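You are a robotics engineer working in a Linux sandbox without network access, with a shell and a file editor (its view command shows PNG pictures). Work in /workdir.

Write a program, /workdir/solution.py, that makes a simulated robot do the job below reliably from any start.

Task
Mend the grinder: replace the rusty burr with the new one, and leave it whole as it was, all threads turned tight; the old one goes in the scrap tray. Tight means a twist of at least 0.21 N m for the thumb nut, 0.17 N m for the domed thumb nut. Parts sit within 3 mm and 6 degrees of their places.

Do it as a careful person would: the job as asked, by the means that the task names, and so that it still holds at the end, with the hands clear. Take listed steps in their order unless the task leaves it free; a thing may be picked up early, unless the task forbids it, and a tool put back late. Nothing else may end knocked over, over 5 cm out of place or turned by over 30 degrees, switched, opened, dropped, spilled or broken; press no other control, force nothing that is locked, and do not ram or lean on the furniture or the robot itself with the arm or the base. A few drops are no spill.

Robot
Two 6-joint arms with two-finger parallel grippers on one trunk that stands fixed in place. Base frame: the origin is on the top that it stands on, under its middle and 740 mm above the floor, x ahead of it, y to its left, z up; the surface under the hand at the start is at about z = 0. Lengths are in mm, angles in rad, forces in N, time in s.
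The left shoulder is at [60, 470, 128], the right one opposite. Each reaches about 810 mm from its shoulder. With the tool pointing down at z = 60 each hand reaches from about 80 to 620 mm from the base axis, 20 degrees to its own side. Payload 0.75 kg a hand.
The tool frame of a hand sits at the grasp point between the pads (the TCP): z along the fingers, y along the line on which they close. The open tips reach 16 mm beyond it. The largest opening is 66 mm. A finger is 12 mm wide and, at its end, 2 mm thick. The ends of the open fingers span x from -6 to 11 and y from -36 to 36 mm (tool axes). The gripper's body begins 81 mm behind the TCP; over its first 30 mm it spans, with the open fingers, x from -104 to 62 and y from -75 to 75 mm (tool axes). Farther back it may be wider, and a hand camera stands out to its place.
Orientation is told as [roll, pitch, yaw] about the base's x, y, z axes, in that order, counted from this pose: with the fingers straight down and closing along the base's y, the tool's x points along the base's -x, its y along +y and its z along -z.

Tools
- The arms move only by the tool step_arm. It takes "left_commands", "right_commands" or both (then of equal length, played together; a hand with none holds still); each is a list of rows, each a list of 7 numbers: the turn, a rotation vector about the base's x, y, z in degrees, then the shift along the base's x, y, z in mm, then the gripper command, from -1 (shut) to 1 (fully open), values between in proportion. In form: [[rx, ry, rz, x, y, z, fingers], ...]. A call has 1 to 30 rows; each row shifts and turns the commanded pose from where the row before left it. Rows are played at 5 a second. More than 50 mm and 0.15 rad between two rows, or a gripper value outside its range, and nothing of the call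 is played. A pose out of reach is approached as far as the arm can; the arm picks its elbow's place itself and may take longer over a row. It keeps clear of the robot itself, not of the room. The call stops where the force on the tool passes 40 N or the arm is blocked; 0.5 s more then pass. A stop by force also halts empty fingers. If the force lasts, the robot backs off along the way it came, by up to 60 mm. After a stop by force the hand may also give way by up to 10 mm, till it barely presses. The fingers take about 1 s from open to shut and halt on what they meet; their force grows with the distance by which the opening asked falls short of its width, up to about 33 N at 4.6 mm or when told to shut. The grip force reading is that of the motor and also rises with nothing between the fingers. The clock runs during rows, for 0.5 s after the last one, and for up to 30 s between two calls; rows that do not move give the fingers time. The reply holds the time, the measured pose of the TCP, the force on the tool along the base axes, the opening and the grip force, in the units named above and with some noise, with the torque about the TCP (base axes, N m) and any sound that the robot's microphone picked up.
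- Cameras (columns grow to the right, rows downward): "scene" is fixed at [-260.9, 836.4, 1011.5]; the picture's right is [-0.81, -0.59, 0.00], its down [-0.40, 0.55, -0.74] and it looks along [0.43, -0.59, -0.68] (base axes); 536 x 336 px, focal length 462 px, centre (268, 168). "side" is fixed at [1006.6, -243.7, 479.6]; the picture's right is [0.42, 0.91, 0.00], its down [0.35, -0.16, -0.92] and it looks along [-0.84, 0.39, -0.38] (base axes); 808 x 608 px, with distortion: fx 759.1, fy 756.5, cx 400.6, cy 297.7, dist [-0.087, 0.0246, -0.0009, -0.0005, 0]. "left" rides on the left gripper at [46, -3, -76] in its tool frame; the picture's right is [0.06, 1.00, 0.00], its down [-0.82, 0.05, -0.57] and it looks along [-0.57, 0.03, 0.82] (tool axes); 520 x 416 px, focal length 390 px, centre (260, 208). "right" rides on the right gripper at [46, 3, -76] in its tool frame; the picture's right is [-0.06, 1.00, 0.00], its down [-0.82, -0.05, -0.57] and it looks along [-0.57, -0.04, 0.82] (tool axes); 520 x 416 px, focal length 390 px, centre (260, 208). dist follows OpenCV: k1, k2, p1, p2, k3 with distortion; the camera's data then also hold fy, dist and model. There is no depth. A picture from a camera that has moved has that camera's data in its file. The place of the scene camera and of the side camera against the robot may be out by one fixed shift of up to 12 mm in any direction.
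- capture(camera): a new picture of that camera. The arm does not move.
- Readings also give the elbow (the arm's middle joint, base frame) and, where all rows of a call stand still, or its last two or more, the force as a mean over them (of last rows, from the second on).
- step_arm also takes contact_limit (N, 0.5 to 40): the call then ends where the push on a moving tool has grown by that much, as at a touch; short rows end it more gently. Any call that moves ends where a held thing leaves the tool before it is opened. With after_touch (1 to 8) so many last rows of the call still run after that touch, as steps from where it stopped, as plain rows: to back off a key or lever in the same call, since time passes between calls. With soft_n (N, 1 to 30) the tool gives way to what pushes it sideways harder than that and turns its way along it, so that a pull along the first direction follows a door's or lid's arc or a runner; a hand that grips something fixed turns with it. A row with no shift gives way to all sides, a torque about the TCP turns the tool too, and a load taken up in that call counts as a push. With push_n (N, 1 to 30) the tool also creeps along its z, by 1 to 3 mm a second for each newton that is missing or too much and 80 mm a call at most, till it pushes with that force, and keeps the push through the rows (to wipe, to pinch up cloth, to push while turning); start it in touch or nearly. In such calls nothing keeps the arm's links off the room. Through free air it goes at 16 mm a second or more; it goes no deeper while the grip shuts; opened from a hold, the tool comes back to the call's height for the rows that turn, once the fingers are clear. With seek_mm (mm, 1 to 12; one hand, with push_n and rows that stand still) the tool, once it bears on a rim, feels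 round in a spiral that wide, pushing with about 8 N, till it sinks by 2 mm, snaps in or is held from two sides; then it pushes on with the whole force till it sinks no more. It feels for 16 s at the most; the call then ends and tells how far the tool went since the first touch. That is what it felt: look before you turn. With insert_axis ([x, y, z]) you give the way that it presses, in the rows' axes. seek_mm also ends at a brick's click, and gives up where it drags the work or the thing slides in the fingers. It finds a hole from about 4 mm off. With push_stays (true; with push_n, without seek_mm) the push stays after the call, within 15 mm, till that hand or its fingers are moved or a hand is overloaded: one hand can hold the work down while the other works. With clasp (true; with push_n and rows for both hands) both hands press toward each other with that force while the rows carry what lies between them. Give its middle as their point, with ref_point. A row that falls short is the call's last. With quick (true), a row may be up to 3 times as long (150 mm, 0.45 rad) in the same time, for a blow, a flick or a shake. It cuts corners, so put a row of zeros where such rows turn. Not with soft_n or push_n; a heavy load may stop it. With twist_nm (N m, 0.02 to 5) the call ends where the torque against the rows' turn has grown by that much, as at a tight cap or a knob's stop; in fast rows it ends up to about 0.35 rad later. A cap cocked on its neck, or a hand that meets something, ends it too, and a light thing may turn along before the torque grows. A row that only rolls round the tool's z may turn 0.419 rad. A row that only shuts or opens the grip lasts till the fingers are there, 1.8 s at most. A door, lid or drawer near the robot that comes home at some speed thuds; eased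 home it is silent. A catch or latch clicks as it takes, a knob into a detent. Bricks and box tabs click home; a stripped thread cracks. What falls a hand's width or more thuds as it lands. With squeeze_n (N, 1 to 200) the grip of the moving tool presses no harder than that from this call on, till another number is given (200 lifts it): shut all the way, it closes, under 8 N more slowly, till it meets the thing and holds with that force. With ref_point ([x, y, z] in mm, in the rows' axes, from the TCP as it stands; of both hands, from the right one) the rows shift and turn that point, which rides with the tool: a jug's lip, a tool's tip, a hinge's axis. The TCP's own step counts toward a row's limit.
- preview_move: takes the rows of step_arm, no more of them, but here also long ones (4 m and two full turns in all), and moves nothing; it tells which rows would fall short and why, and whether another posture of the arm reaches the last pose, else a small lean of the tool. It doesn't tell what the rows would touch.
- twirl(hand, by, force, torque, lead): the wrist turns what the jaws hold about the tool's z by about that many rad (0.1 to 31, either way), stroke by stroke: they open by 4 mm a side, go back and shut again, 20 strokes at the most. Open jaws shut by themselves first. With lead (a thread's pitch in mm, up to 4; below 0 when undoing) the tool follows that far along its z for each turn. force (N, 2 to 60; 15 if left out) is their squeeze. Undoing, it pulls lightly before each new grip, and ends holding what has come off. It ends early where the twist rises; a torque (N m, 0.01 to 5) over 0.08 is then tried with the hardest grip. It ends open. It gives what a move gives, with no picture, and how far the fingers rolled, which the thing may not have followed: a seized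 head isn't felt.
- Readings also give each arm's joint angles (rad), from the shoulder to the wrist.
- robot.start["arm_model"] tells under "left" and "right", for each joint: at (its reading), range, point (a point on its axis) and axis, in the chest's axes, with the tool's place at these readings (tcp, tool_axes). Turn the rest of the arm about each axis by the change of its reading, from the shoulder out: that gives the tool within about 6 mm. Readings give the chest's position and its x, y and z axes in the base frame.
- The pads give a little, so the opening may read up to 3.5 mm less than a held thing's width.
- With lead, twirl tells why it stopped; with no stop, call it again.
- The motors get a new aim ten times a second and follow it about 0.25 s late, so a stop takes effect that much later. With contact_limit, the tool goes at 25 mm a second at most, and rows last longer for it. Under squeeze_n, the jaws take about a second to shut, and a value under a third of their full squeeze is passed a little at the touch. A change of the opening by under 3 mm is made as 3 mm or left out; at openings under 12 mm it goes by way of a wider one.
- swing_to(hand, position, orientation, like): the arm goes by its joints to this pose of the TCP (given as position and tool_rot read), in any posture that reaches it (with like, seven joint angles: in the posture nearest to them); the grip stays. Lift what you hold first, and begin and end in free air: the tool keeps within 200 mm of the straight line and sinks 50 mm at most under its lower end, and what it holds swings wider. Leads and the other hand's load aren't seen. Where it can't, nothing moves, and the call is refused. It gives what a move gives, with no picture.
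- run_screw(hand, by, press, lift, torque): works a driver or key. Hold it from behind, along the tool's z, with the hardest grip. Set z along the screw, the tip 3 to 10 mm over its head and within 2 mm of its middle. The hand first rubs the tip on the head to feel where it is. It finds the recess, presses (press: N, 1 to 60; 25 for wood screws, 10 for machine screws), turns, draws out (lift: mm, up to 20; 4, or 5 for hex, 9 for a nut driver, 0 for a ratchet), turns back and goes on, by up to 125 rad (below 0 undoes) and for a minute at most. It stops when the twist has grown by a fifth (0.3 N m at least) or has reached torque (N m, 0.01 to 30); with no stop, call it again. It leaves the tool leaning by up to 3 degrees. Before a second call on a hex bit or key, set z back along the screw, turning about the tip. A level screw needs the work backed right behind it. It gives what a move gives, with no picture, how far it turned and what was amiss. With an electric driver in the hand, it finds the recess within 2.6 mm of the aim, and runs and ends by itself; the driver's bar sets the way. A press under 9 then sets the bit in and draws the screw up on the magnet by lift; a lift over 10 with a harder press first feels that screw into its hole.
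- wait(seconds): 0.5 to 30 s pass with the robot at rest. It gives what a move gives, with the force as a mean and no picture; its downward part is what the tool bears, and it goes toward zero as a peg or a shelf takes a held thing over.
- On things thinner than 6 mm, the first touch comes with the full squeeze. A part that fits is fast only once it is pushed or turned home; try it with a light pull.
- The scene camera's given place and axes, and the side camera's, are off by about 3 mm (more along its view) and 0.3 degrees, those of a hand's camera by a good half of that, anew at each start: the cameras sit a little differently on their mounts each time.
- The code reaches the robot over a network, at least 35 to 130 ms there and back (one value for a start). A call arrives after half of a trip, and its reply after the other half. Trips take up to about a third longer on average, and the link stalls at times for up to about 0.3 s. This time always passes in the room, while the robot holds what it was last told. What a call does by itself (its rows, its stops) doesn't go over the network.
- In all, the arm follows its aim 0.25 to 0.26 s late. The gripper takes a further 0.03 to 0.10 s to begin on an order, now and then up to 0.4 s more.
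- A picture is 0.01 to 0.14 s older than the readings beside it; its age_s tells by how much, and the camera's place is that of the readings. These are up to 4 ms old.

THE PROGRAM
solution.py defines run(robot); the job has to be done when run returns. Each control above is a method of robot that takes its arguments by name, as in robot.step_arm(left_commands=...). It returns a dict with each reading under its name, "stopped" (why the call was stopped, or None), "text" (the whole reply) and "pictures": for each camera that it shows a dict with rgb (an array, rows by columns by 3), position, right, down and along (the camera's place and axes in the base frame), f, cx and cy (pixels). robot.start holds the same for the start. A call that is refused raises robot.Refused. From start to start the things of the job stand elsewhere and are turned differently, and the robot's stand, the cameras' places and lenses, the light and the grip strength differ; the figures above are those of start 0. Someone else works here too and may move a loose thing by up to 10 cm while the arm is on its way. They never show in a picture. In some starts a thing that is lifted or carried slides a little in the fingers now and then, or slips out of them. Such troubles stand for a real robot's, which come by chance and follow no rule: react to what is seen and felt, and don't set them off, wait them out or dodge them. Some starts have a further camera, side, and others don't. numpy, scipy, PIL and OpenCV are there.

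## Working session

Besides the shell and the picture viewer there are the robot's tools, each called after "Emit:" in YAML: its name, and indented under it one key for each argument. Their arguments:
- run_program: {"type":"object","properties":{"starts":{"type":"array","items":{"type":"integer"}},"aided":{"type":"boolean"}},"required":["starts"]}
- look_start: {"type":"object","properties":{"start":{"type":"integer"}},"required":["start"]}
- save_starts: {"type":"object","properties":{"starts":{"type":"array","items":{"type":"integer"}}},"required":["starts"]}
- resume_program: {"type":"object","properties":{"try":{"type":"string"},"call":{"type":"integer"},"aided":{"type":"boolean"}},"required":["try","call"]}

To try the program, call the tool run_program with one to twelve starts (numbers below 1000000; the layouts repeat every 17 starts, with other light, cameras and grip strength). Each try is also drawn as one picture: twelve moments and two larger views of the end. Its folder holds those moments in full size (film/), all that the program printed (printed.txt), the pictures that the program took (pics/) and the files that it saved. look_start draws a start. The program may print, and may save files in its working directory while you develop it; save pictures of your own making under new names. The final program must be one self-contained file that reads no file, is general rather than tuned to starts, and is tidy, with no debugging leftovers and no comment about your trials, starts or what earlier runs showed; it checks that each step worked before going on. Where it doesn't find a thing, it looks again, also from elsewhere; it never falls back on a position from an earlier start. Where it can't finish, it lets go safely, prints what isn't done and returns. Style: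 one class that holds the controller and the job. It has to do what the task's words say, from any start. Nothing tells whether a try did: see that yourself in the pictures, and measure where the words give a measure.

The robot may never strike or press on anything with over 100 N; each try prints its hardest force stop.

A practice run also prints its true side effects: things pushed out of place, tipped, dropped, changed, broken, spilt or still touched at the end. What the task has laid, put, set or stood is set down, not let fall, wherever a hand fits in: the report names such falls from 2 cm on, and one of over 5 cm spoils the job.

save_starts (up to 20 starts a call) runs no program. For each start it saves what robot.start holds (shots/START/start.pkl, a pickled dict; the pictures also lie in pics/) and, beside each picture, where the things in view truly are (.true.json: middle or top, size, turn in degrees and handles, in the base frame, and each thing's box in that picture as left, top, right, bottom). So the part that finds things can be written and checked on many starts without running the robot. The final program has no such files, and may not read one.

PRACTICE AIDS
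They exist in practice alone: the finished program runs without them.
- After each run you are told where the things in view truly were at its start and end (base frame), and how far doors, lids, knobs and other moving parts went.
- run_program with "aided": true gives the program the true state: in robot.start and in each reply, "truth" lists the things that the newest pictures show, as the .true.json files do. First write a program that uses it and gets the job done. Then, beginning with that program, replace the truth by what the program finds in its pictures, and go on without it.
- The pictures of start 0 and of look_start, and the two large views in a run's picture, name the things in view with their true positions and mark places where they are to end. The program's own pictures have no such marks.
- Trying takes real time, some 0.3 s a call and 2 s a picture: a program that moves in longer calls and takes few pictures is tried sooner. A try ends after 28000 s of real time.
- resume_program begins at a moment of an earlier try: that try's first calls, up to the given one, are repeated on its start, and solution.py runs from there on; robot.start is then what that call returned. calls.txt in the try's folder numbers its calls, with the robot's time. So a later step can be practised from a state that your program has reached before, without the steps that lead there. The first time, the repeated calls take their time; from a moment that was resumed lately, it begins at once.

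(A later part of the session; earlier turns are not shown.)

```bash
cd /workdir && cat p9_job.py
```

```text
    # ------------------------------------------------------------------------ picking up and setting down

    def gripping(self, hand, name):
        return self.arms[hand].opening == 0 and abs(self.width(hand) - PARTS[name].shape.width) < 3.5

    def watch(self, hand, name):
        """Look, and make sure that a thing is still there: in the fingers, or where it was."""
        view = self.look(hand, name)
        if self.things[name].on == hand:
            if not self.gripping(hand, name):
                raise Setback(f"the {name} has left the fingers")
        elif missing(view, name):
            lost = "body" if self.things[name].on == "body" and missing(view, "body") else name
            self.forget(lost)
            raise Setback(f"the {lost} isn't where it was")
        return view

    def approach(self, hand, name, tool, rise):
        """Bring the open fingers down round a part; tool() gives the pose, from where the part is seen by then."""
        planned, top = self.middle(name), max(rise + 12, 45)
        self.arms[hand].wide = PARTS[name].shape.opening
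        self.travel(hand, self.within_reach(hand, raised(tool(), top)), self.arms[hand].wide)
        for up in [up for up in (65, 32, 14) if up < top - 8] + [0]:
            self.watch(hand, name)
            if apart(self.middle(name), planned) > 12:
                raise Setback(f"the {name} has been moved")
            self.settle(hand, self.within_reach(hand, raised(tool(), up)), 0.6 + up / 25, 1.2 + up / 8)
        self.watch(hand, name)
        self.settle(hand, tool(), 1.0, 1.5)
        self.ease(hand)

    def take(self, hand, name, grip):
        self.approach(hand, name, lambda: self.where(name) @ grip, self.rise(name))
        self.shut(hand, FULL_SQUEEZE)
        if not self.gripping(hand, name):
            self.forget(name)
            raise Setback(f"the fingers have missed the {name}")
        self.hand_over(name, hand, slip(1) + spread(0.6, 0, 1, 0.5))
        self.handled.add(name)
        self.lift(hand, name)

    def lift(self, hand, name):
        """Raise a held part straight up, along its pin if it is on one, till it is free."""
        start, on_pin = self.where(hand), self.on_pin(name)
        top = start[2, 3] + self.rise(name)
        for count in range(1, 25):
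            here = self.where(hand)[:3, 3]
            if here[2] > top - 2:
                self.watch(hand, name)
                return
            sideways = self.seat(name)[:3, 3] - self.where(name)[:3, 3] if on_pin else start[:3, 3] - here
            up = min(5 if count < 3 and on_pin else 12, top + 1 - here[2])
            self.glide(hand, frame(start[:3, :3], here + (*sideways[:2], up)), 4)
            if self.upward_force(hand) < -24:
                break
            if on_pin and count % 3 == 0:
                self.watch(hand, name)
        self.settle(hand, start, 1.5, 2)
        self.let_go(hand, name, "body" if on_pin else None)
        raise Setback(f"the {name} sticks")

    def sink(self, hand, tool, until, step=2.0):
        """Go down from tool(above) to tool(until) in small steps; returns False if something bears the load sooner."""
        drag = self.arms[hand].drag
        for _ in range(40):
            above = self.where(hand)[2, 3] - tool(0)[2, 3]
            if above < until + 0.8:
                return True
            self.glide(hand, tool(above - min(step, max(above - until, 1.5))), step / 2)
            if self.upward_force(hand) > np.median(drag) + 7:
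                break
            drag.append(self.upward_force(hand))
        return False

    def let_go(self, hand, name, on):
        """Open the fingers round a part that something else bears now, and go up clear of it."""
        self.hand_over(name, on, spread(1.5, 1.5, 3, 2))
        self.bed_down(name)
        self.ease(hand, up=1.0)
        self.play(hand, opening=PARTS[name].shape.opening, rest=1)
        start = self.where(hand)
        for up in (14, max(self.rise(name) + 12, 45)):
            self.glide(hand, self.within_reach(hand, raised(start, up)), 4 + up / 8)
            self.watch(hand, name)

    def set_down(self, hand, name, target):
        """Carry a held part to a target, which target() describes, and stand it there."""
        for _ in range(ATTEMPTS):
            there = target()
            found = self.placement(hand, name, inverse(self.things[name].pose), there, self.obstacles(name))
            if not found:
                raise Setback(f"there is no place for the {name}")

            def tool(above):
                return raised(found.pose, above) @ inverse(self.things[name].pose)

            self.travel(hand, self.within_reach(hand, tool(60 if there.on else 26)))
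            if not there.on:
                break
            before = self.where(there.on)[:3, 3]
            if missing(self.look(hand, there.on), there.on):
                self.forget(there.on)
                self.locate(there.on)
            elif apart(self.where(there.on)[:3, 3], before) < 5:
                break
        self.watch(hand, name)
        self.settle(hand, tool(8), 2, 2)
        self.sink(hand, tool, -8)
        self.let_go(hand, name, there.on)

    def bring(self, name, target):
        """Pick a part up so that it can go to the target, righting it or passing it on first if need be."""
        for _ in range(ATTEMPTS):
            self.locate(name)
            plan = self.plan(name, target())
            if plan:
                self.take(plan[0], name, plan[1])
                return plan[0]
            for tilt in np.radians([0, 15, 30, 95, 110]):
                halfway = partial(self.aside, name, tilt, target().places[0, :3, 3])
                plan = self.plan(name, halfway()) if tilt < max(tilt_of(self.where(name)) - 0.7, 0.1) else None
                if plan:
                    break
            else:
                break
            self.take(plan[0], name, plan[1])
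            try:
                self.set_down(plan[0], name, halfway)
            except Setback:
                if not tilt:
                    raise
                self.recover()
            if tilt:
                self.forget(name)
        raise Setback(f"no grip brings the {name} to its place")

    def insert(self, hand, name):
        """Lower a held part over its pin until it rests, feeling round where it catches on a ledge."""
        part, top = PARTS[name], self.pin_height(name)
        found = self.placement(hand, name, inverse(self.things[name].pose), self.its_seat(name), self.obstacles(name))
        if not found:
            raise Setback(f"the {name} sits badly in the fingers")
        yaw, ledges = yaw_of(inverse(self.seat(name)) @ found.pose), [top, *(part.ledges - part.seat[2, 3]), 0]
        feelers, offset = iter(FEELERS), np.zeros(3)

        def tool(above):
            return self.seat(name) @ upright(*offset[:2], above, yaw + offset[2]) @ inverse(self.things[name].pose)

        self.travel(hand, self.within_reach(hand, tool(top + 14)))
        planned, above = self.seat(name)[:3, 3], top + 4.5
        if missing(self.watch(hand, name), "body") or apart(self.seat(name)[:3, 3], planned) > 12:
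            self.forget("body")
            raise Setback("the grinder has been moved")
        while above > -2:
            ledge = max(ledge for ledge in ledges if ledge < max(above, 1) - 0.5)
            near = above - ledge < 7
            for _ in range(3 if near else 0):
                self.settle(hand, tool(above), 0.35, 1.2)
                self.watch(hand, name)
                if apart(self.where(hand)[:3, 3], tool(above)[:3, 3]) < 0.45:
                    break
            passed = self.sink(hand, tool, ledge - 3.5) if near else self.sink(hand, tool, max(above - 24, ledge + 4), 5)
            self.watch(hand, name)
            above = self.above_seat(name)
            if not passed:
                if above < (top + 1.5 if part.tight else 1.8):
                    return
                offset, above = next(feelers, None), above + 3.5
                if offset is None:
                    raise Setback(f"the {name} won't go down")

    # ------------------------------------------------------------------------ threads

    def on_axis(self, hand, name, twist):
        """The tool pose for turning a nut, at this twist of the wrist."""
        seat = self.seat(name)[:3, 3]
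        pads = seat + (PARTS[name].shape.pad + np.clip(self.above_seat(name), 1, 7)) * UP
        return self.within_reach(hand, upright(*pads, self.azimuth(hand, seat) + twist) @ frame(TOOL_DOWN, PAD * UP))

    def stroke_range(self, hand, name):
        """The least and the greatest twist of the widest stroke that has room round a nut."""
        shape, cloud, runs = PARTS[name].shape, self.obstacles(name), [[]]
        for twist in np.linspace(-WIDEST_TWIST, WIDEST_TWIST, 64):
            if self.has_room(self.on_axis(hand, name, twist), cloud, shape.width, shape.opening, 2.5):
                runs[-1].append(twist)
            else:
                runs.append([])
        run = max(runs, key=lambda run: len(run) - 2 * abs(np.mean(run or [0])))
        if len(run) < 6:
            raise Setback(f"there is no room to turn the {name}")
        return run[0], run[-1]

    def twist(self, hand, name):
        return wrap(yaw_of(self.where(hand)) - self.azimuth(hand, self.seat(name)[:3, 3]))

    def ready_stroke(self, hand, name, twist, look):
        """Open the fingers, roll back to this twist, and return to the nut's axis if the hand has strayed."""
        self.roll(hand, twist - self.twist(hand, name), PARTS[name].shape.opening)
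        if look:
            self.watch(hand, name)
        miss = gap(self.where(hand), self.on_axis(hand, name, twist))
        if np.hypot(*miss[:2]) > 1.2 or abs(miss[2]) > 2 or np.hypot(*miss[3:5]) > 0.03:
            self.settle(hand, self.on_axis(hand, name, twist), 0.7, 1.2)
            self.ease(hand)

    def stroke(self, hand, name, by, **options):
        """Turn the gripped nut, which climbs or sinks with that; returns whether a rise in twist ended it."""
        if not self.gripping(hand, name):
            self.forget(name)
            raise Setback(f"the fingers have missed the {name}")
        before = self.twist(hand, name)
        stopped = self.roll(hand, by, **options)
        lead = (self.twist(hand, name) - before) / (2 * np.pi) * THREAD_PITCH
        above = self.above_seat(name)
        self.things[name].pose = raised(self.things[name].pose, np.clip(above + lead, 0, THREAD_TURNS * THREAD_PITCH) - above)
        self.doubt(name, spread(z=0.1 + abs(lead) / 2))
        return stopped

    def unscrew(self, name):
        """Turn a nut off its thread and lift it; returns the hand that holds it."""
        hand = self.nearer_hand(self.seat(name)[:3, 3])
        low, high = self.stroke_range(hand, name)
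        self.approach(hand, name, partial(self.on_axis, hand, name, low), 25)
        angle = max(THREAD_TURNS + 0.15 - self.above_seat(name) / THREAD_PITCH, 0.6) * 2 * np.pi
        strokes = int(angle / (high - low)) + 1
        self.handled.add(name)
        for count in range(strokes):
            if count:
                self.ready_stroke(hand, name, low, look=count % max(strokes // 4, 1) == 0)
            self.shut(hand, FULL_SQUEEZE if count < 2 else 18)
            self.stroke(hand, name, angle / strokes)
        # So light a grip slides off a nut that is still on its thread, and doesn't lift the grinder.
        self.shut(hand, 7)
        grip = inverse(self.where(hand)) @ self.where(name)
        self.glide(hand, self.within_reach(hand, raised(self.where(hand), 18)), 3)
        if abs(self.width(hand) - PARTS[name].shape.width) > 2.5:
            raise Setback(f"the {name} is still on its thread")
        self.shut(hand, FULL_SQUEEZE)
        self.enter(name, hand, grip, slip(1.5) + spread(0.6, 1, 1, 0.5))
        self.watch(hand, name)
        return hand

    def screw_on(self, hand, name):
        """Run a nut that is on its pin down its thread, and tighten it."""
        low, high = self.stroke_range(hand, name)
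        if self.held(hand):
            self.roll(hand, -np.clip(self.twist(hand, name) - low, 0, 1.5) if low < self.twist(hand, name) < high else 0, step=0.2)
            self.enter(name, "body", raised(PARTS[name].seat, THREAD_TURNS * THREAD_PITCH), spread(0.4, 1, 1, 0.2))
            self.ease(hand, up=1.0)
            self.play(hand, opening=PARTS[name].shape.opening, rest=1)
            if not low < self.twist(hand, name) < high:
                self.glide(hand, self.within_reach(hand, raised(self.where(hand), 30)))
        if not low - 0.1 < self.twist(hand, name) < high + 0.1 or gap(self.where(hand), self.on_axis(hand, name, low))[2] < -12:
            self.approach(hand, name, partial(self.on_axis, hand, name, high), 25)
        each_turn = int(2 * np.pi / (high - low)) + 1
        for count in range(int(10 * 2 * np.pi / (high - low))):
            self.ready_stroke(hand, name, high, look=count % each_turn == 0 or each_turn < 3)
            self.shut(hand, RUNNING_TWIST / PARTS[name].shape.grip_lever)
            above = self.above_seat(name)
            if above > (THREAD_TURNS - 1.2) * THREAD_PITCH:
                self.glide(hand, raised(self.where(hand), -0.7))
            stopped = self.stroke(hand, name, low - high, step=0.4 if above > 1.8 else 0.2, twist_nm=0.1)
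            if (stopped or self.above_seat(name) < 0.1) and self.tighten(hand, name, high):
                return
        raise Setback(f"the {name} doesn't come tight")

    def mean_twist(self, hand):
        """The torque against screwing down, as a mean over a few readings at rest."""
        torques = []
        for _ in range(3):
            torques.append(self.reply[hand + "_wrist_torque"][2])
            self.play(hand, rest=1)
        return np.mean(torques)

    def tighten(self, hand, name, high):
        """Draw a nut up with the hardest grip till the twist is enough; returns False if it still runs freely."""
        need = PARTS[name].tight + TWIST_MARGIN
        for attempt in range(4):
            self.ready_stroke(hand, name, high - 0.1 * attempt, look=True)
            self.shut(hand, FULL_SQUEEZE)
            if not self.stroke(hand, name, -0.55, step=0.02, twist_nm=0.12):
                return False
            if self.above_seat(name) > 2.5:
                raise Setback(f"the {name} has jammed on its thread")
            for _ in range(20):
                self.roll(hand, -0.01)
                if self.reply[hand + "_wrist_torque"][2] > need and self.mean_twist(hand) > need:
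                    self.tightened.add(name)
                    self.roll(hand, 0.015)
                    return True
        raise Setback(f"the fingers slip on the {name} before it is tight")

    # ------------------------------------------------------------------------ the job

    def survey(self):
        self.locate("body", (330, 0))
        if not self.things["board"].known:
            self.find_board()
        left, right = carry(self.where("board"), [(-230, -60, 0), (230, 0, 0)])
        self.locate("new burr", left)
        self.keep_off = [carry(self.where("new burr"), SHAPES["peg"].cloud)]
        if not self.things["peg"].known:
            self.search("peg", left, within=90, sides=[0])
        self.locate("tray", right)

    def take_off(self, name):
        """Take a part off the grinder and stand it on the board."""
        self.locate("body")
        self.locate(name)
        aside = partial(self.aside, name)
        if PARTS[name].tight and self.on_pin(name):
            self.set_down(self.unscrew(name), name, aside)
        elif self.middle(name)[2] > LID_TOP:
            self.set_down(self.bring(name, aside), name, aside)

    def in_tray(self, name):
        return (np.abs(carry(inverse(self.where("tray")), self.middle(name))) < (45, 35, 25)).all()

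    def scrap(self, name):
        for thing in ("body", "tray", name):
            self.locate(thing)
        if not self.in_tray(name):
            self.set_down(self.bring(name, self.the_tray), name, self.the_tray)
        if not self.in_tray(name):
            raise Setback(f"the {name} isn't in the tray")

    def misfit(self, name):
        """Whether a part is off its seat by nearly as much as it may be."""
        miss, period = gap(self.seat(name), self.where(name)), PARTS[name].shape.period
        askew = abs(wrap(yaw_of(self.where(name)) - yaw_of(self.seat(name)), period)) if period else 0
        loose = 7 if name == "crank" and "domed nut" not in self.tightened else 0
        return np.linalg.norm(miss[:3]) > 2.2 or max(tilt_of(self.where(name)) - np.radians(loose), askew) > np.radians(5)

    def put_on(self, name):
        """Put a part back on its seat, and tighten it if it is a nut."""
        self.locate("body")
        self.locate(name)
        hand = self.nearer_hand(self.seat(name)[:3, 3])
        if not self.on_pin(name) or (self.misfit(name) and not PARTS[name].tight):
            hand = self.bring(name, partial(self.its_seat, name))
            self.insert(hand, name)
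            if not PARTS[name].tight:
                self.let_go(hand, name, "body")
        if PARTS[name].tight and name not in self.tightened:
            self.screw_on(hand, name)
            self.back_off(hand)
            self.watch(hand, name)
        if self.misfit(name):
            raise Setback(f"the {name} isn't on its seat")
        if name != "crank":
            self.enter(name, "body", inverse(self.where("body")) @ self.seat(name) @ upright(
                0, 0, 0, yaw_of(inverse(self.seat(name)) @ self.where(name))), spread(0.4, 0.2, 0.3, 0.5))

    def check(self):
        """Look the mended grinder and the tray over once more."""
        self.doubt("crank", spread(0.5, 0.5, 4, 2))
        for side in (0.8, -0.8):
            self.view_of(self.middle("hopper"), 220, side)
        for name in ABOVE_THE_BURR:
            if self.misfit(name):
                print(f"The {name} seems to sit askew.")
        view = self.view_of(self.middle("tray"), 220)
        for name in ("tray", "rusty burr"):
            if missing(view, name):
                self.forget(name)
        self.scrap("rusty burr")

    def back_off(self, hand):
        """Open the fingers and raise them above everything."""
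        start = self.where(hand)
        self.ease(hand)
        self.play(hand, opening=self.arms[hand].wide, rest=1)
        if start[2, 3] < 205:
            self.glide(hand, self.within_reach(hand, raised(start, 15)), 4)
            self.move(hand, self.within_reach(hand, raised(start, max(205 - start[2, 3], 30))), pace=20)

    def recover(self):
        """Get the hands empty and clear after a setback; what they still hold is stood on the board."""
        for hand in HANDS:
            name = self.held(hand)
            for action in (self.put_away, self.lower_away, self.back_off) if name or not self.arms[hand].idle else ():
                try:
                    action(hand)
                except (Setback, self.robot.Refused):
                    continue

    def put_away(self, hand):
        name = self.held(hand)
        if name and self.gripping(hand, name):
            self.lift(hand, name)
            self.set_down(hand, name, partial(self.aside, name))

    def lower_away(self, hand):
        """Give up what a hand is said to hold; if it is still in the fingers, it is first lowered till it rests."""
        name, start = self.held(hand), self.where(hand)
        if name:
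            gripping = self.gripping(hand, name)
            self.forget(name)
            if gripping:
                self.sink(hand, lambda above: raised(start, above - start[2, 3]), 0, 6)

    def attempt(self, text, step, *args):
        """Do one step of the job, trying again after a setback; returns whether it worked."""
        for _ in range(ATTEMPTS):
            try:
                step(*args)
                return True
            except (Setback, self.robot.Refused) as setback:
                print(f"Setback ({text}): {setback}")
                self.recover()
        return False

    def steps(self):
        return ([("find the things", self.survey)]
                + [(f"take off the {name}", self.take_off, name) for name in reversed(ABOVE_THE_BURR)]
                + [("put the rusty burr in the tray", self.scrap, "rusty burr")]
                + [(f"put on the {name}", self.put_on, name) for name in ("new burr", *ABOVE_THE_BURR)]
                + [("check the work", self.check)])

    def run(self):
        for hand in HANDS:
            self.find_fingers(hand)
        steps = self.steps()
        while steps and self.attempt(*steps[0]):
            steps.pop(0)
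        for hand in HANDS:
            self.attempt(f"withdraw the {hand} hand", self.go_home, hand)
        print("Not done: " + "; ".join(step[0] for step in steps) if steps else "The grinder is mended.")


def run(robot):
    GrinderRepair(robot).run()
```

```bash
cd /workdir && cat p1_geom.py p3_models.py p6_see.py
```

```text
"""Mend the grinder: take it apart, swap the rusty burr for the new one, and put it together.

The arms' readings are only roughly true, so the hand cameras do the measuring: the edges of a
3-D model of every thing are fitted to each picture, and one Kalman filter keeps the poses of
the things, the error of each arm and the mount of each camera. Lengths are in mm, angles in rad.
"""
from functools import partial
from itertools import product
from types import SimpleNamespace as Record

import cv2
import numpy as np
from scipy.spatial import cKDTree
from scipy.spatial.transform import Rotation

# ---------------------------------------------------------------------------- poses

UP = np.array([0.0, 0.0, 1.0])
TOOL_DOWN = np.diag([-1.0, 1.0, -1.0])


def turn(vector):
    return Rotation.from_rotvec(vector).as_matrix()


def turn_of(matrix):
    return Rotation.from_matrix(matrix).as_rotvec()


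def frame(axes=np.eye(3), place=(0, 0, 0)):
    pose = np.eye(4)
    pose[:3, :3], pose[:3, 3] = axes, place
    return pose


def upright(x, y, z, yaw=0.0):
    return frame(turn(yaw * UP), (x, y, z))


def inverse(pose):
    return frame(pose[:3, :3].T, -pose[:3, :3].T @ pose[:3, 3])


def carry(pose, points):
    return np.asarray(points, float) @ pose[:3, :3].T + pose[:3, 3]


def raised(poses, by):
    poses = np.array(poses)
    poses[..., 2, 3] += by
    return poses


def pitched(angle):
    return frame(turn((0, angle, 0)))


def swung(pose, vector, about):
    """The pose turned by a rotation vector about a point."""
    return frame(turn(vector), about - turn(vector) @ about) @ pose


def nudged(pose, step):
    """The pose moved by a six-vector: a shift, and a turn about its own origin."""
    return frame(turn(step[3:]) @ pose[:3, :3], pose[:3, 3] + step[:3])


def gap(pose, goal):
    """The six-vector that nudges a pose into the goal."""
    return np.r_[goal[:3, 3] - pose[:3, 3], turn_of(goal[:3, :3] @ pose[:3, :3].T)]


def unit(vectors):
    vectors = np.asarray(vectors, float)
    return vectors / np.maximum(np.linalg.norm(vectors, axis=-1, keepdims=True), 1e-9)


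def wrap(angle, period=2 * np.pi):
    return (angle + period / 2) % period - period / 2


def bearing(vector):
    return np.arctan2(vector[1], vector[0])


def heading(angle):
    return np.array([np.cos(angle), np.sin(angle), 0.0])


def yaw_of(pose):
    return np.arctan2(-pose[..., 0, 1], pose[..., 1, 1])


def tilt_of(pose):
    return np.arccos(np.clip(pose[2, 2], -1, 1))


def apart(a, b):
    """Level distance between places."""
    return np.linalg.norm(np.asarray(a)[..., :2] - np.asarray(b)[..., :2], axis=-1)


def spread(xy=0.0, z=0.0, tilt=0.0, yaw=0.0):
    """Covariance of a pose from its standard deviations in mm and degrees."""
    return np.diag(np.r_[xy, xy, z, np.radians([tilt, tilt, yaw])] ** 2)


# ---------------------------------------------------------------------------- the things of the job

BOARD_TOP = 12.0
BOARD_HALF = np.array([400.0, 155.0])
TRAY_FLOOR = 4.0
LID_TOP = 90.0
STUDS = (-64.0, 64.0)
THREAD_PITCH = 1.0
THREAD_TURNS = 6.0
MAST = surface([drum(50, 0, 70, x=60), drum(25, 70, 600, x=60)], 15)


def tipped(*degrees):
    return tuple(pitched(angle) for angle in np.radians(degrees))


# A part also has: its width between the pads, the opening to approach it with, and the height
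# above its foot at which the pads take it.
SHAPES = {
    "board": make_shape(rectangle(390, 145.3, 0, WARM, side=-1), period=np.pi),
    "peg": make_shape([outline([(0, 0), (5.7, 0), (5.7, 7), (4.9, 8), (0, 8)], WARM)], [drum(5.2, 0, 7)]),
    "tray": make_shape(
        rectangle(55, 45, 20, WARM),
        [block(3, 44, 0, 18, x=x) for x in (-51, 51)] + [block(54, 3, 0, 18, y=y) for y in (-41, 41)], np.pi),
    "body": make_shape(
        skylines(rectangle(83.6, 55.6, -1)) + rectangle(78, 50, -75, WARM) + rectangle(3.9, 3.9, 75)
        + [outline([(0, 0), (32, 0), (32, 3), (28, 3)], COLD), outline([(6, 0), (6, 62)]),
           outline([(3, 76), (3, 82), (1.9, 83.2), (0, 83.2)])]
        + [outline([(0, 0), (7.8, 0), (7.8, 20), (3, 20)], DARK, x) for x in STUDS]
        + [outline([(3, 20), (3, 30), (2, 31), (0, 31)], LIGHT, x) for x in STUDS],
        [block(82, 54, -8, -1.5), block(77, 49, -78, -1.5), block(89, 59, -78, -76),
         drum(5.8, 0, 63.5), block(3.5, 3.5, 63, 74.5), drum(2.7, 75, 82)]
        + [drum(radius, 0, top, x) for x in STUDS for radius, top in ((7.4, 19.5), (2.7, 29.7))], 2 * np.pi),
    "burr": make_shape(
        [outline([(0, 0), (16.7, 0), (16.7, 8), (10.3, 26), (0, 26)]), circle(-6.6, 26, LIGHT), circle(-6.6, 0, LIGHT)],
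        [drum(16, 0.3, 8), drum(12.5, 8, 17), drum(9.7, 17, 25.6)], rests=tipped(0, 30, 110, 180),
        width=32.5, opening=42, pad=6.3),
    "ring": make_shape(
        [outline([(0, 0), (26.8, 0), (26.8, 19.4), (0, 19.4)]), circle(-13.5, 20), circle(-20, 0)],
        [drum(26.3, 0.3, 19)], rests=tipped(0, 90, 180), width=52.8, opening=66, pad=12),
    "hopper": make_shape(
        [circle(29.05, 40), circle(-26.7, 40, LIGHT), circle(10.6, 40, LIGHT), circle(-6.6, 40, LIGHT), circle(-18, 0)]
        + rectangle(76.7, 13.2, 4, WARM) + rectangle(76.7, 13.2, 0, WARM)[::2] + [circle(-3.6, 4, ANY, x) for x in STUDS],
        [drum(28, 0.3, 39.5), block(76, 12.7, 0.3, 3.6)], np.pi,
        rests=(frame(), frame(turn((np.pi / 2, 0, 0))), pitched(np.pi)), width=56.5, opening=66, pad=32),
    "nut": make_shape(
        [outline([(0, 0), (14.1, 0), (14.1, 17), (0, 17)]), circle(-3, 17, LIGHT), circle(-3, 0, LIGHT)],
        [drum(13.5, 0.3, 16.6)], rests=tipped(0, 90), width=26.3, opening=37, pad=11.5, grip_lever=0.0105),
    "crank": make_shape(
        [edge for z in (0, 12) for edge in rectangle(10.6, 10.6, z) + rectangle(4.6, 4.6, z, side=-1)]
        + [line((side * 6.4, -11, 5.8), (side * 6.4, -75, 5.8), (side, 0, 0)) for side in (-1, 1)]
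        + [outline([(5, 14), (9.9, 17), (10.9, 24), (10.6, 31), (7.1, 35), (0, 36)], WARM, y=-70.2)],
        [block(10.3, 10.3, 0.3, 11.6), block(6, 33, 0.5, 5.3, y=-43), drum(9.5, 17, 32, y=-70), drum(5, 5, 35.5, y=-70)],
        2 * np.pi, rests=(frame(), *tipped(90, -90), frame(turn((2.8, 0, 0)))), width=20.7, opening=36, pad=6.5),
    "cap": make_shape(
        [outline([(0, 0), (12.5, 0), (12.7, 9), (12.3, 13.5), (10, 17.8), (5.6, 20.7), (0, 21.5)]), circle(-3, 0, LIGHT)],
        [drum(12, 0.3, 13), drum(9.3, 13, 17.5), drum(4, 17.5, 20.5)], rests=tipped(0, 90, 180),
        width=24, opening=34, pad=7, grip_lever=0.014),
}


def make_part(shape, seat, pin_top, ledges=(), tight=None):
    """A part of the grinder. Its seat, the top of the pin that it goes over, and the heights at
    which it can catch on its way down are counted from the middle of the lid; a nut is tight at
    the given twist."""
    return Record(shape=SHAPES[shape], seat=frame(place=seat), pin_top=pin_top, ledges=ledges, tight=tight)


PARTS = {
    "rusty burr": make_part("burr", (0, 0, 0), 83),
    "new burr": make_part("burr", (0, 0, 0), 83, (75, 64)),
    "ring": make_part("ring", (0, 0, 0), 83, (3,)),
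    "hopper": make_part("hopper", (0, 0, 20), 83, (43, 32)),
    "first nut": make_part("nut", (STUDS[0], 0, 24), 31, tight=0.21),
    "second nut": make_part("nut", (STUDS[1], 0, 24), 31, tight=0.21),
    "crank": make_part("crank", (0, 0, 64), 83, (75,)),
    "domed nut": make_part("cap", (0, 0, 76), 83, tight=0.17),
}
ABOVE_THE_BURR = ("ring", "hopper", "first nut", "second nut", "crank", "domed nut")


    # ------------------------------------------------------------------------ the model of the scene

    def add(self, name, shape):
        size = len(self.covariance)
        self.covariance = np.pad(self.covariance, (0, 6))
        self.things[name] = Record(slot=slice(size, size + 6), shape=shape, on=None, pose=frame(), known=False)

    def enter(self, name, on, pose, doubt):
        """Start afresh with a thing, from its pose relative to what it is on."""
        thing = self.things[name]
        thing.on, thing.pose, thing.known = on, pose, True
        self.covariance[thing.slot], self.covariance[:, thing.slot] = 0, 0
        self.doubt(name, doubt)

    def doubt(self, name, more):
        """Add to the uncertainty of a thing, in the axes of what it is on."""
        slot = self.things[name].slot
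        self.covariance[slot, slot] += more

    def hand_over(self, name, to, doubt):
        """From now on the thing moves with another (or with nothing)."""
        self.enter(name, to, inverse(self.where(to)) @ self.where(name), doubt)

    def forget(self, name):
        self.hand_over(name, None, spread())
        for member in self.family(name):
            self.things[member].known = False

    def where(self, name):
        """The true pose of a thing in the base frame."""
        if name is None:
            return frame()
        if name in HANDS:
            return nudged(self.reading(name), self.arm_error(name, self.reply[name + "_position"]))
        return self.where(self.things[name].on) @ self.things[name].pose

    def middle(self, name):
        return carry(self.where(name), self.things[name].shape.middle)

    def basis(self, name):
        """The axes in which the filter counts a thing's errors."""
        if name in HANDS:
            return turn(self.azimuth(name, self.reply[name + "_position"]) * UP)
        return self.where(self.things[name].on)[:3, :3]

    def chain(self, name):
        """A thing, what it is on, what that is on, and so on."""
        return [] if name is None else [name] + self.chain(self.things[name].on)

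    def family(self, name):
        """A thing and all that is on it."""
        return [member for member in self.things if name in self.chain(member)]

    def known(self):
        return [name for name, thing in self.things.items() if thing.known and thing.shape.edges]

    def held(self, hand):
        return next((name for name in PARTS if self.things[name].on == hand), None)

    def poses(self):
        return {name: thing.pose for name, thing in self.things.items()}

    def correct(self, poses, change):
        for name, thing in self.things.items():
            thing.pose = nudged(poses[name], change[thing.slot])

    # ------------------------------------------------------------------------ seeing

    def photograph(self, hand):
        """Take a picture; whatever may have shifted since the last one becomes less certain."""
        arm, now = self.arms[hand], self.reading(hand)
        travel = gap(arm.last_look, now)
        drift = min(0.25 + 0.012 * np.linalg.norm(travel[:3]) + 0.4 * np.linalg.norm(travel[3:]), 2.5)
        self.doubt(hand, spread(drift, drift, 0.06 + 0.15 * drift, 0.1 + 0.15 * drift))
        self.doubt("body", spread(0.2, 0, 0, 0.15))
        if self.held(hand):
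            self.doubt(self.held(hand), slip(min(drift, 1.2)))
        arm.last_look = now
        return self.as_view(hand, self.robot.capture(camera=hand)["pictures"][hand])

    def as_view(self, hand, picture):
        view = develop(picture)
        view.hand, view.opening = hand, self.width(hand)
        camera, view.fingers = self.things[hand + " camera"].pose, np.zeros(view.rgb.shape[:2], np.uint8)
        edges = finger_edges(view.opening)
        for finger in (edges[:3], edges[3:]):
            tips = project(view, camera, [end for edge in finger for end in edge[2:4]])
            far = [tips[i] + 700 * unit(tips[i + 1] - tips[i]) for i in (0, 4)]
            cv2.fillConvexPoly(view.fingers, cv2.convexHull(np.vstack([tips, far]).astype(np.int32)), 1)
        view.fingers = cv2.dilate(view.fingers, np.ones((11, 11), np.uint8))
        return view

    def in_sight(self, view, points, border=3, past=()):
        """Which points are in the picture, and hidden by neither the fingers nor a known thing."""
        camera = self.where(view.hand + " camera")
        eye, pixels = camera[:3, 3], project(view, camera, points)
        sight = ((points - eye) @ camera[:3, 2] > 20) & (pixels > border).all(1) & (pixels < view.size - 1 - border).all(1)
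        if view.hand + " fingers" in past or not sight.any():
            return sight
        points, pixels = points[sight], pixels[sight].astype(int)
        _, y, z = carry(inverse(self.where(view.hand)), points).T
        between = (z < FINGER_TIP) & (np.abs(y) < view.opening / 2 + 0.1 * np.minimum(FINGER_TIP - z, 40) - 0.5)
        blocked, rays = (view.fingers[pixels[:, 1], pixels[:, 0]] > 0) & ~between, unit(points - eye)
        for name in {*self.known(), *past}:
            shape, pose = self.things[name].shape, self.where(name)
            towards = carry(pose, shape.middle) - eye
            if (rays @ towards).max() ** 2 > towards @ towards - shape.size ** 2:
                blocked |= hidden(shape.solids, carry(inverse(pose), points), carry(inverse(pose), eye))
        sight[sight] = ~blocked
        return sight

    def edges_in(self, view, names, spacing=4.5):
        """The points of these things' edges that the model expects to be visible."""
        camera, rows = self.where(view.hand + " camera"), []
        for index, name in enumerate(names):
            pose = self.where(name)
            eye = carry(inverse(pose), camera[:3, 3])
            for edge in self.things[name].shape.edges:
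                points, along, outward = trace(edge, eye, spacing * max(np.linalg.norm(eye), 80) / view.f)
                rows.append((carry(pose, points), along @ pose[:3, :3].T, outward @ pose[:3, :3].T,
                             np.full(len(points), edge[1]), np.full(len(points), index)))
        columns = [np.concatenate(column) for column in zip(*rows)]
        sight = self.in_sight(view, columns[0], past=names)
        points, along, outward, contrast, owner = (column[sight] for column in columns)
        pixels = project(view, camera, points)
        normals = unit(project(view, camera, points + 0.1 * along) - pixels)[:, ::-1] * (1, -1)
        normals *= np.copysign(1, ((project(view, camera, points + 0.1 * outward) - pixels) * normals).sum(1))[:, None]
        return Record(points=points, pixels=pixels, normals=normals, contrast=contrast, owner=owner)

    def sensitivity(self, view, names, seen, directions):
        """How far each point moves in the picture, along its direction, with every unknown."""
        camera = self.where(view.hand + " camera")
        local = carry(inverse(camera), seen.points)
        slope = np.c_[directions, -(directions * local[:, :2]).sum(1) / local[:, 2]] * view.f / local[:, 2:]
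        slope = slope @ camera[:3, :3].T
        jacobian = np.zeros((len(local), len(self.covariance)))
        movers = [(seen.owner == i, name, 1) for i, name in enumerate(names)]
        for rows, name, sign in movers + [(np.ones(len(local), bool), view.hand + " camera", -1)]:
            for link in self.chain(name) if rows.any() else ():
                axes, lever = self.basis(link), seen.points[rows] - self.where(link)[:3, 3]
                jacobian[rows, self.things[link].slot] += sign * np.c_[slope[rows] @ axes, np.cross(lever, slope[rows]) @ axes]
        return jacobian

    def first_guess(self, view, names, reach):
        """The likeliest change of the unknowns that slides these things onto their edges."""
        seen = self.edges_in(view, names)
        if len(seen.points) < 12:
            return None
        shift, _ = slide(view, seen, reach)
        jacobian = np.array([self.sensitivity(view, names, seen, np.tile(axis, (len(seen.points), 1))).mean(0) for axis in np.eye(2)])
        return self.covariance @ jacobian.T @ np.linalg.solve(jacobian @ self.covariance @ jacobian.T + np.eye(2), shift)

    def fit(self, view, names, change=None, widest=12.0):
        """Fit the things' edges to the picture and update the filter; notes in the view how well each fits."""
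        size, before = len(self.covariance), self.poses()
        change = np.zeros(size) if change is None else change
        for share, least in ((1.3, 2.5), (1.0, 2.5), (0.7, 2), (0.45, 2), (0.3, 1.5), (0.15, 1.2), (0, 1), (0, 1)):
            self.correct(before, change)
            seen = self.edges_in(view, names)
            if len(seen.points) < 6:
                self.correct(before, 0 * change)
                return
            jacobian = self.sensitivity(view, names, seen, seen.normals)
            expected = np.sqrt(np.maximum(((jacobian @ self.covariance) * jacobian).sum(1), 0))
            width = np.maximum(share * np.minimum(expected, widest), least)
            offsets, strength = crossings(view, seen, int(2.5 * width.max()) + 1)
            votes = strength * np.exp(-0.5 * (offsets / width[:, None]) ** 2)
            total = votes.sum(1)
            residual = (votes * offsets).sum(1) / (total + 1e-9)
            weighted = jacobian.T * total / (total + 0.15) / (1.5 + width) ** 2
            information = weighted @ jacobian
            gain = np.linalg.solve(np.eye(size) + self.covariance @ information, self.covariance)
            change = gain @ (weighted @ residual + information @ change)
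        self.correct(before, change)
        self.covariance = (gain + gain.T) / 2
        view.hits.update({name: np.minimum(2 * total[seen.owner == i], 1) for i, name in enumerate(names)})

    def find_fingers(self, hand):
        """Learn from the fingers in the first picture how the camera sits on the hand."""
        view, names = self.as_view(hand, self.robot.start["pictures"][hand]), [hand + " fingers"]
        self.fit(view, names, self.first_guess(view, names, 24), widest=6)

    def look(self, hand, *watched):
        """Take a picture and bring the model up to date, following watched things that have moved a little."""
        view, names = self.photograph(hand), self.known()
        if not names:
            return view
        before, covariance, slot = self.poses(), self.covariance, self.things[hand].slot
        if covariance[slot, slot][3, 3] > np.radians(1.2) ** 2:
            self.fit(view, names, self.first_guess(view, names, 56), widest=8)
            return view
        self.fit(view, names)
        strayed = [name for name in dict.fromkeys(("body", self.held(hand), *watched)) if name in names and missing(view, name)]
        if strayed:
            self.correct(before, np.zeros(len(covariance)))
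            self.covariance = covariance
            for name in strayed:
                self.follow(view, name)
            self.fit(view, names)
        return view

    def follow(self, view, name):
        """Find a thing again close to where it was."""
        thing, pose, middle = self.things[name], self.where(name), self.middle(name)
        if thing.on in HANDS:
            turns = [angle * self.where(thing.on)[:3, 1] for angle in np.radians(np.arange(-24, 25, 6))]
        else:
            turns = [angle * UP for angle in np.radians(np.arange(-15, 16, 3) if thing.shape.period else [0])]
        stayed = self.match(view, name, [pose], 4)
        moved = self.match(view, name, [swung(pose, vector, middle) for vector in turns], WIDEST_SLIDE)
        if moved and moved[0].score > max(LIKELY, stayed[0].score + 0.08 if stayed else 0):
            thing.pose = inverse(self.where(thing.on)) @ moved[0].pose
            self.doubt(name, slip(3) if thing.on in HANDS else spread(3, 0, 0, 3))

    def match(self, view, name, poses, reach):
        """Slide a thing level from each pose to where it lies best on the picture's edges; best first."""
        thing, camera, found = self.things[name], self.where(view.hand + " camera"), []
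        kept, eye = thing.pose, camera[:3, 3]
        for pose in poses:
            thing.pose = inverse(self.where(thing.on)) @ pose
            seen = self.edges_in(view, self.family(name), 6)
            if len(seen.points) >= 10:
                shift, total = slide(view, seen, reach)
                anchor = seen.points.mean(0)
                ray = camera[:3, :3] @ np.append((project(view, camera, anchor) + shift - view.centre) / view.f, 1)
                way = eye + ray * (anchor[2] - eye[2]) / ray[2] - anchor
                found.append(Record(score=total / (len(seen.points) + 8), pose=frame(place=way) @ pose))
        thing.pose = kept
        return sorted(found, key=lambda guess: -guess.score)
```

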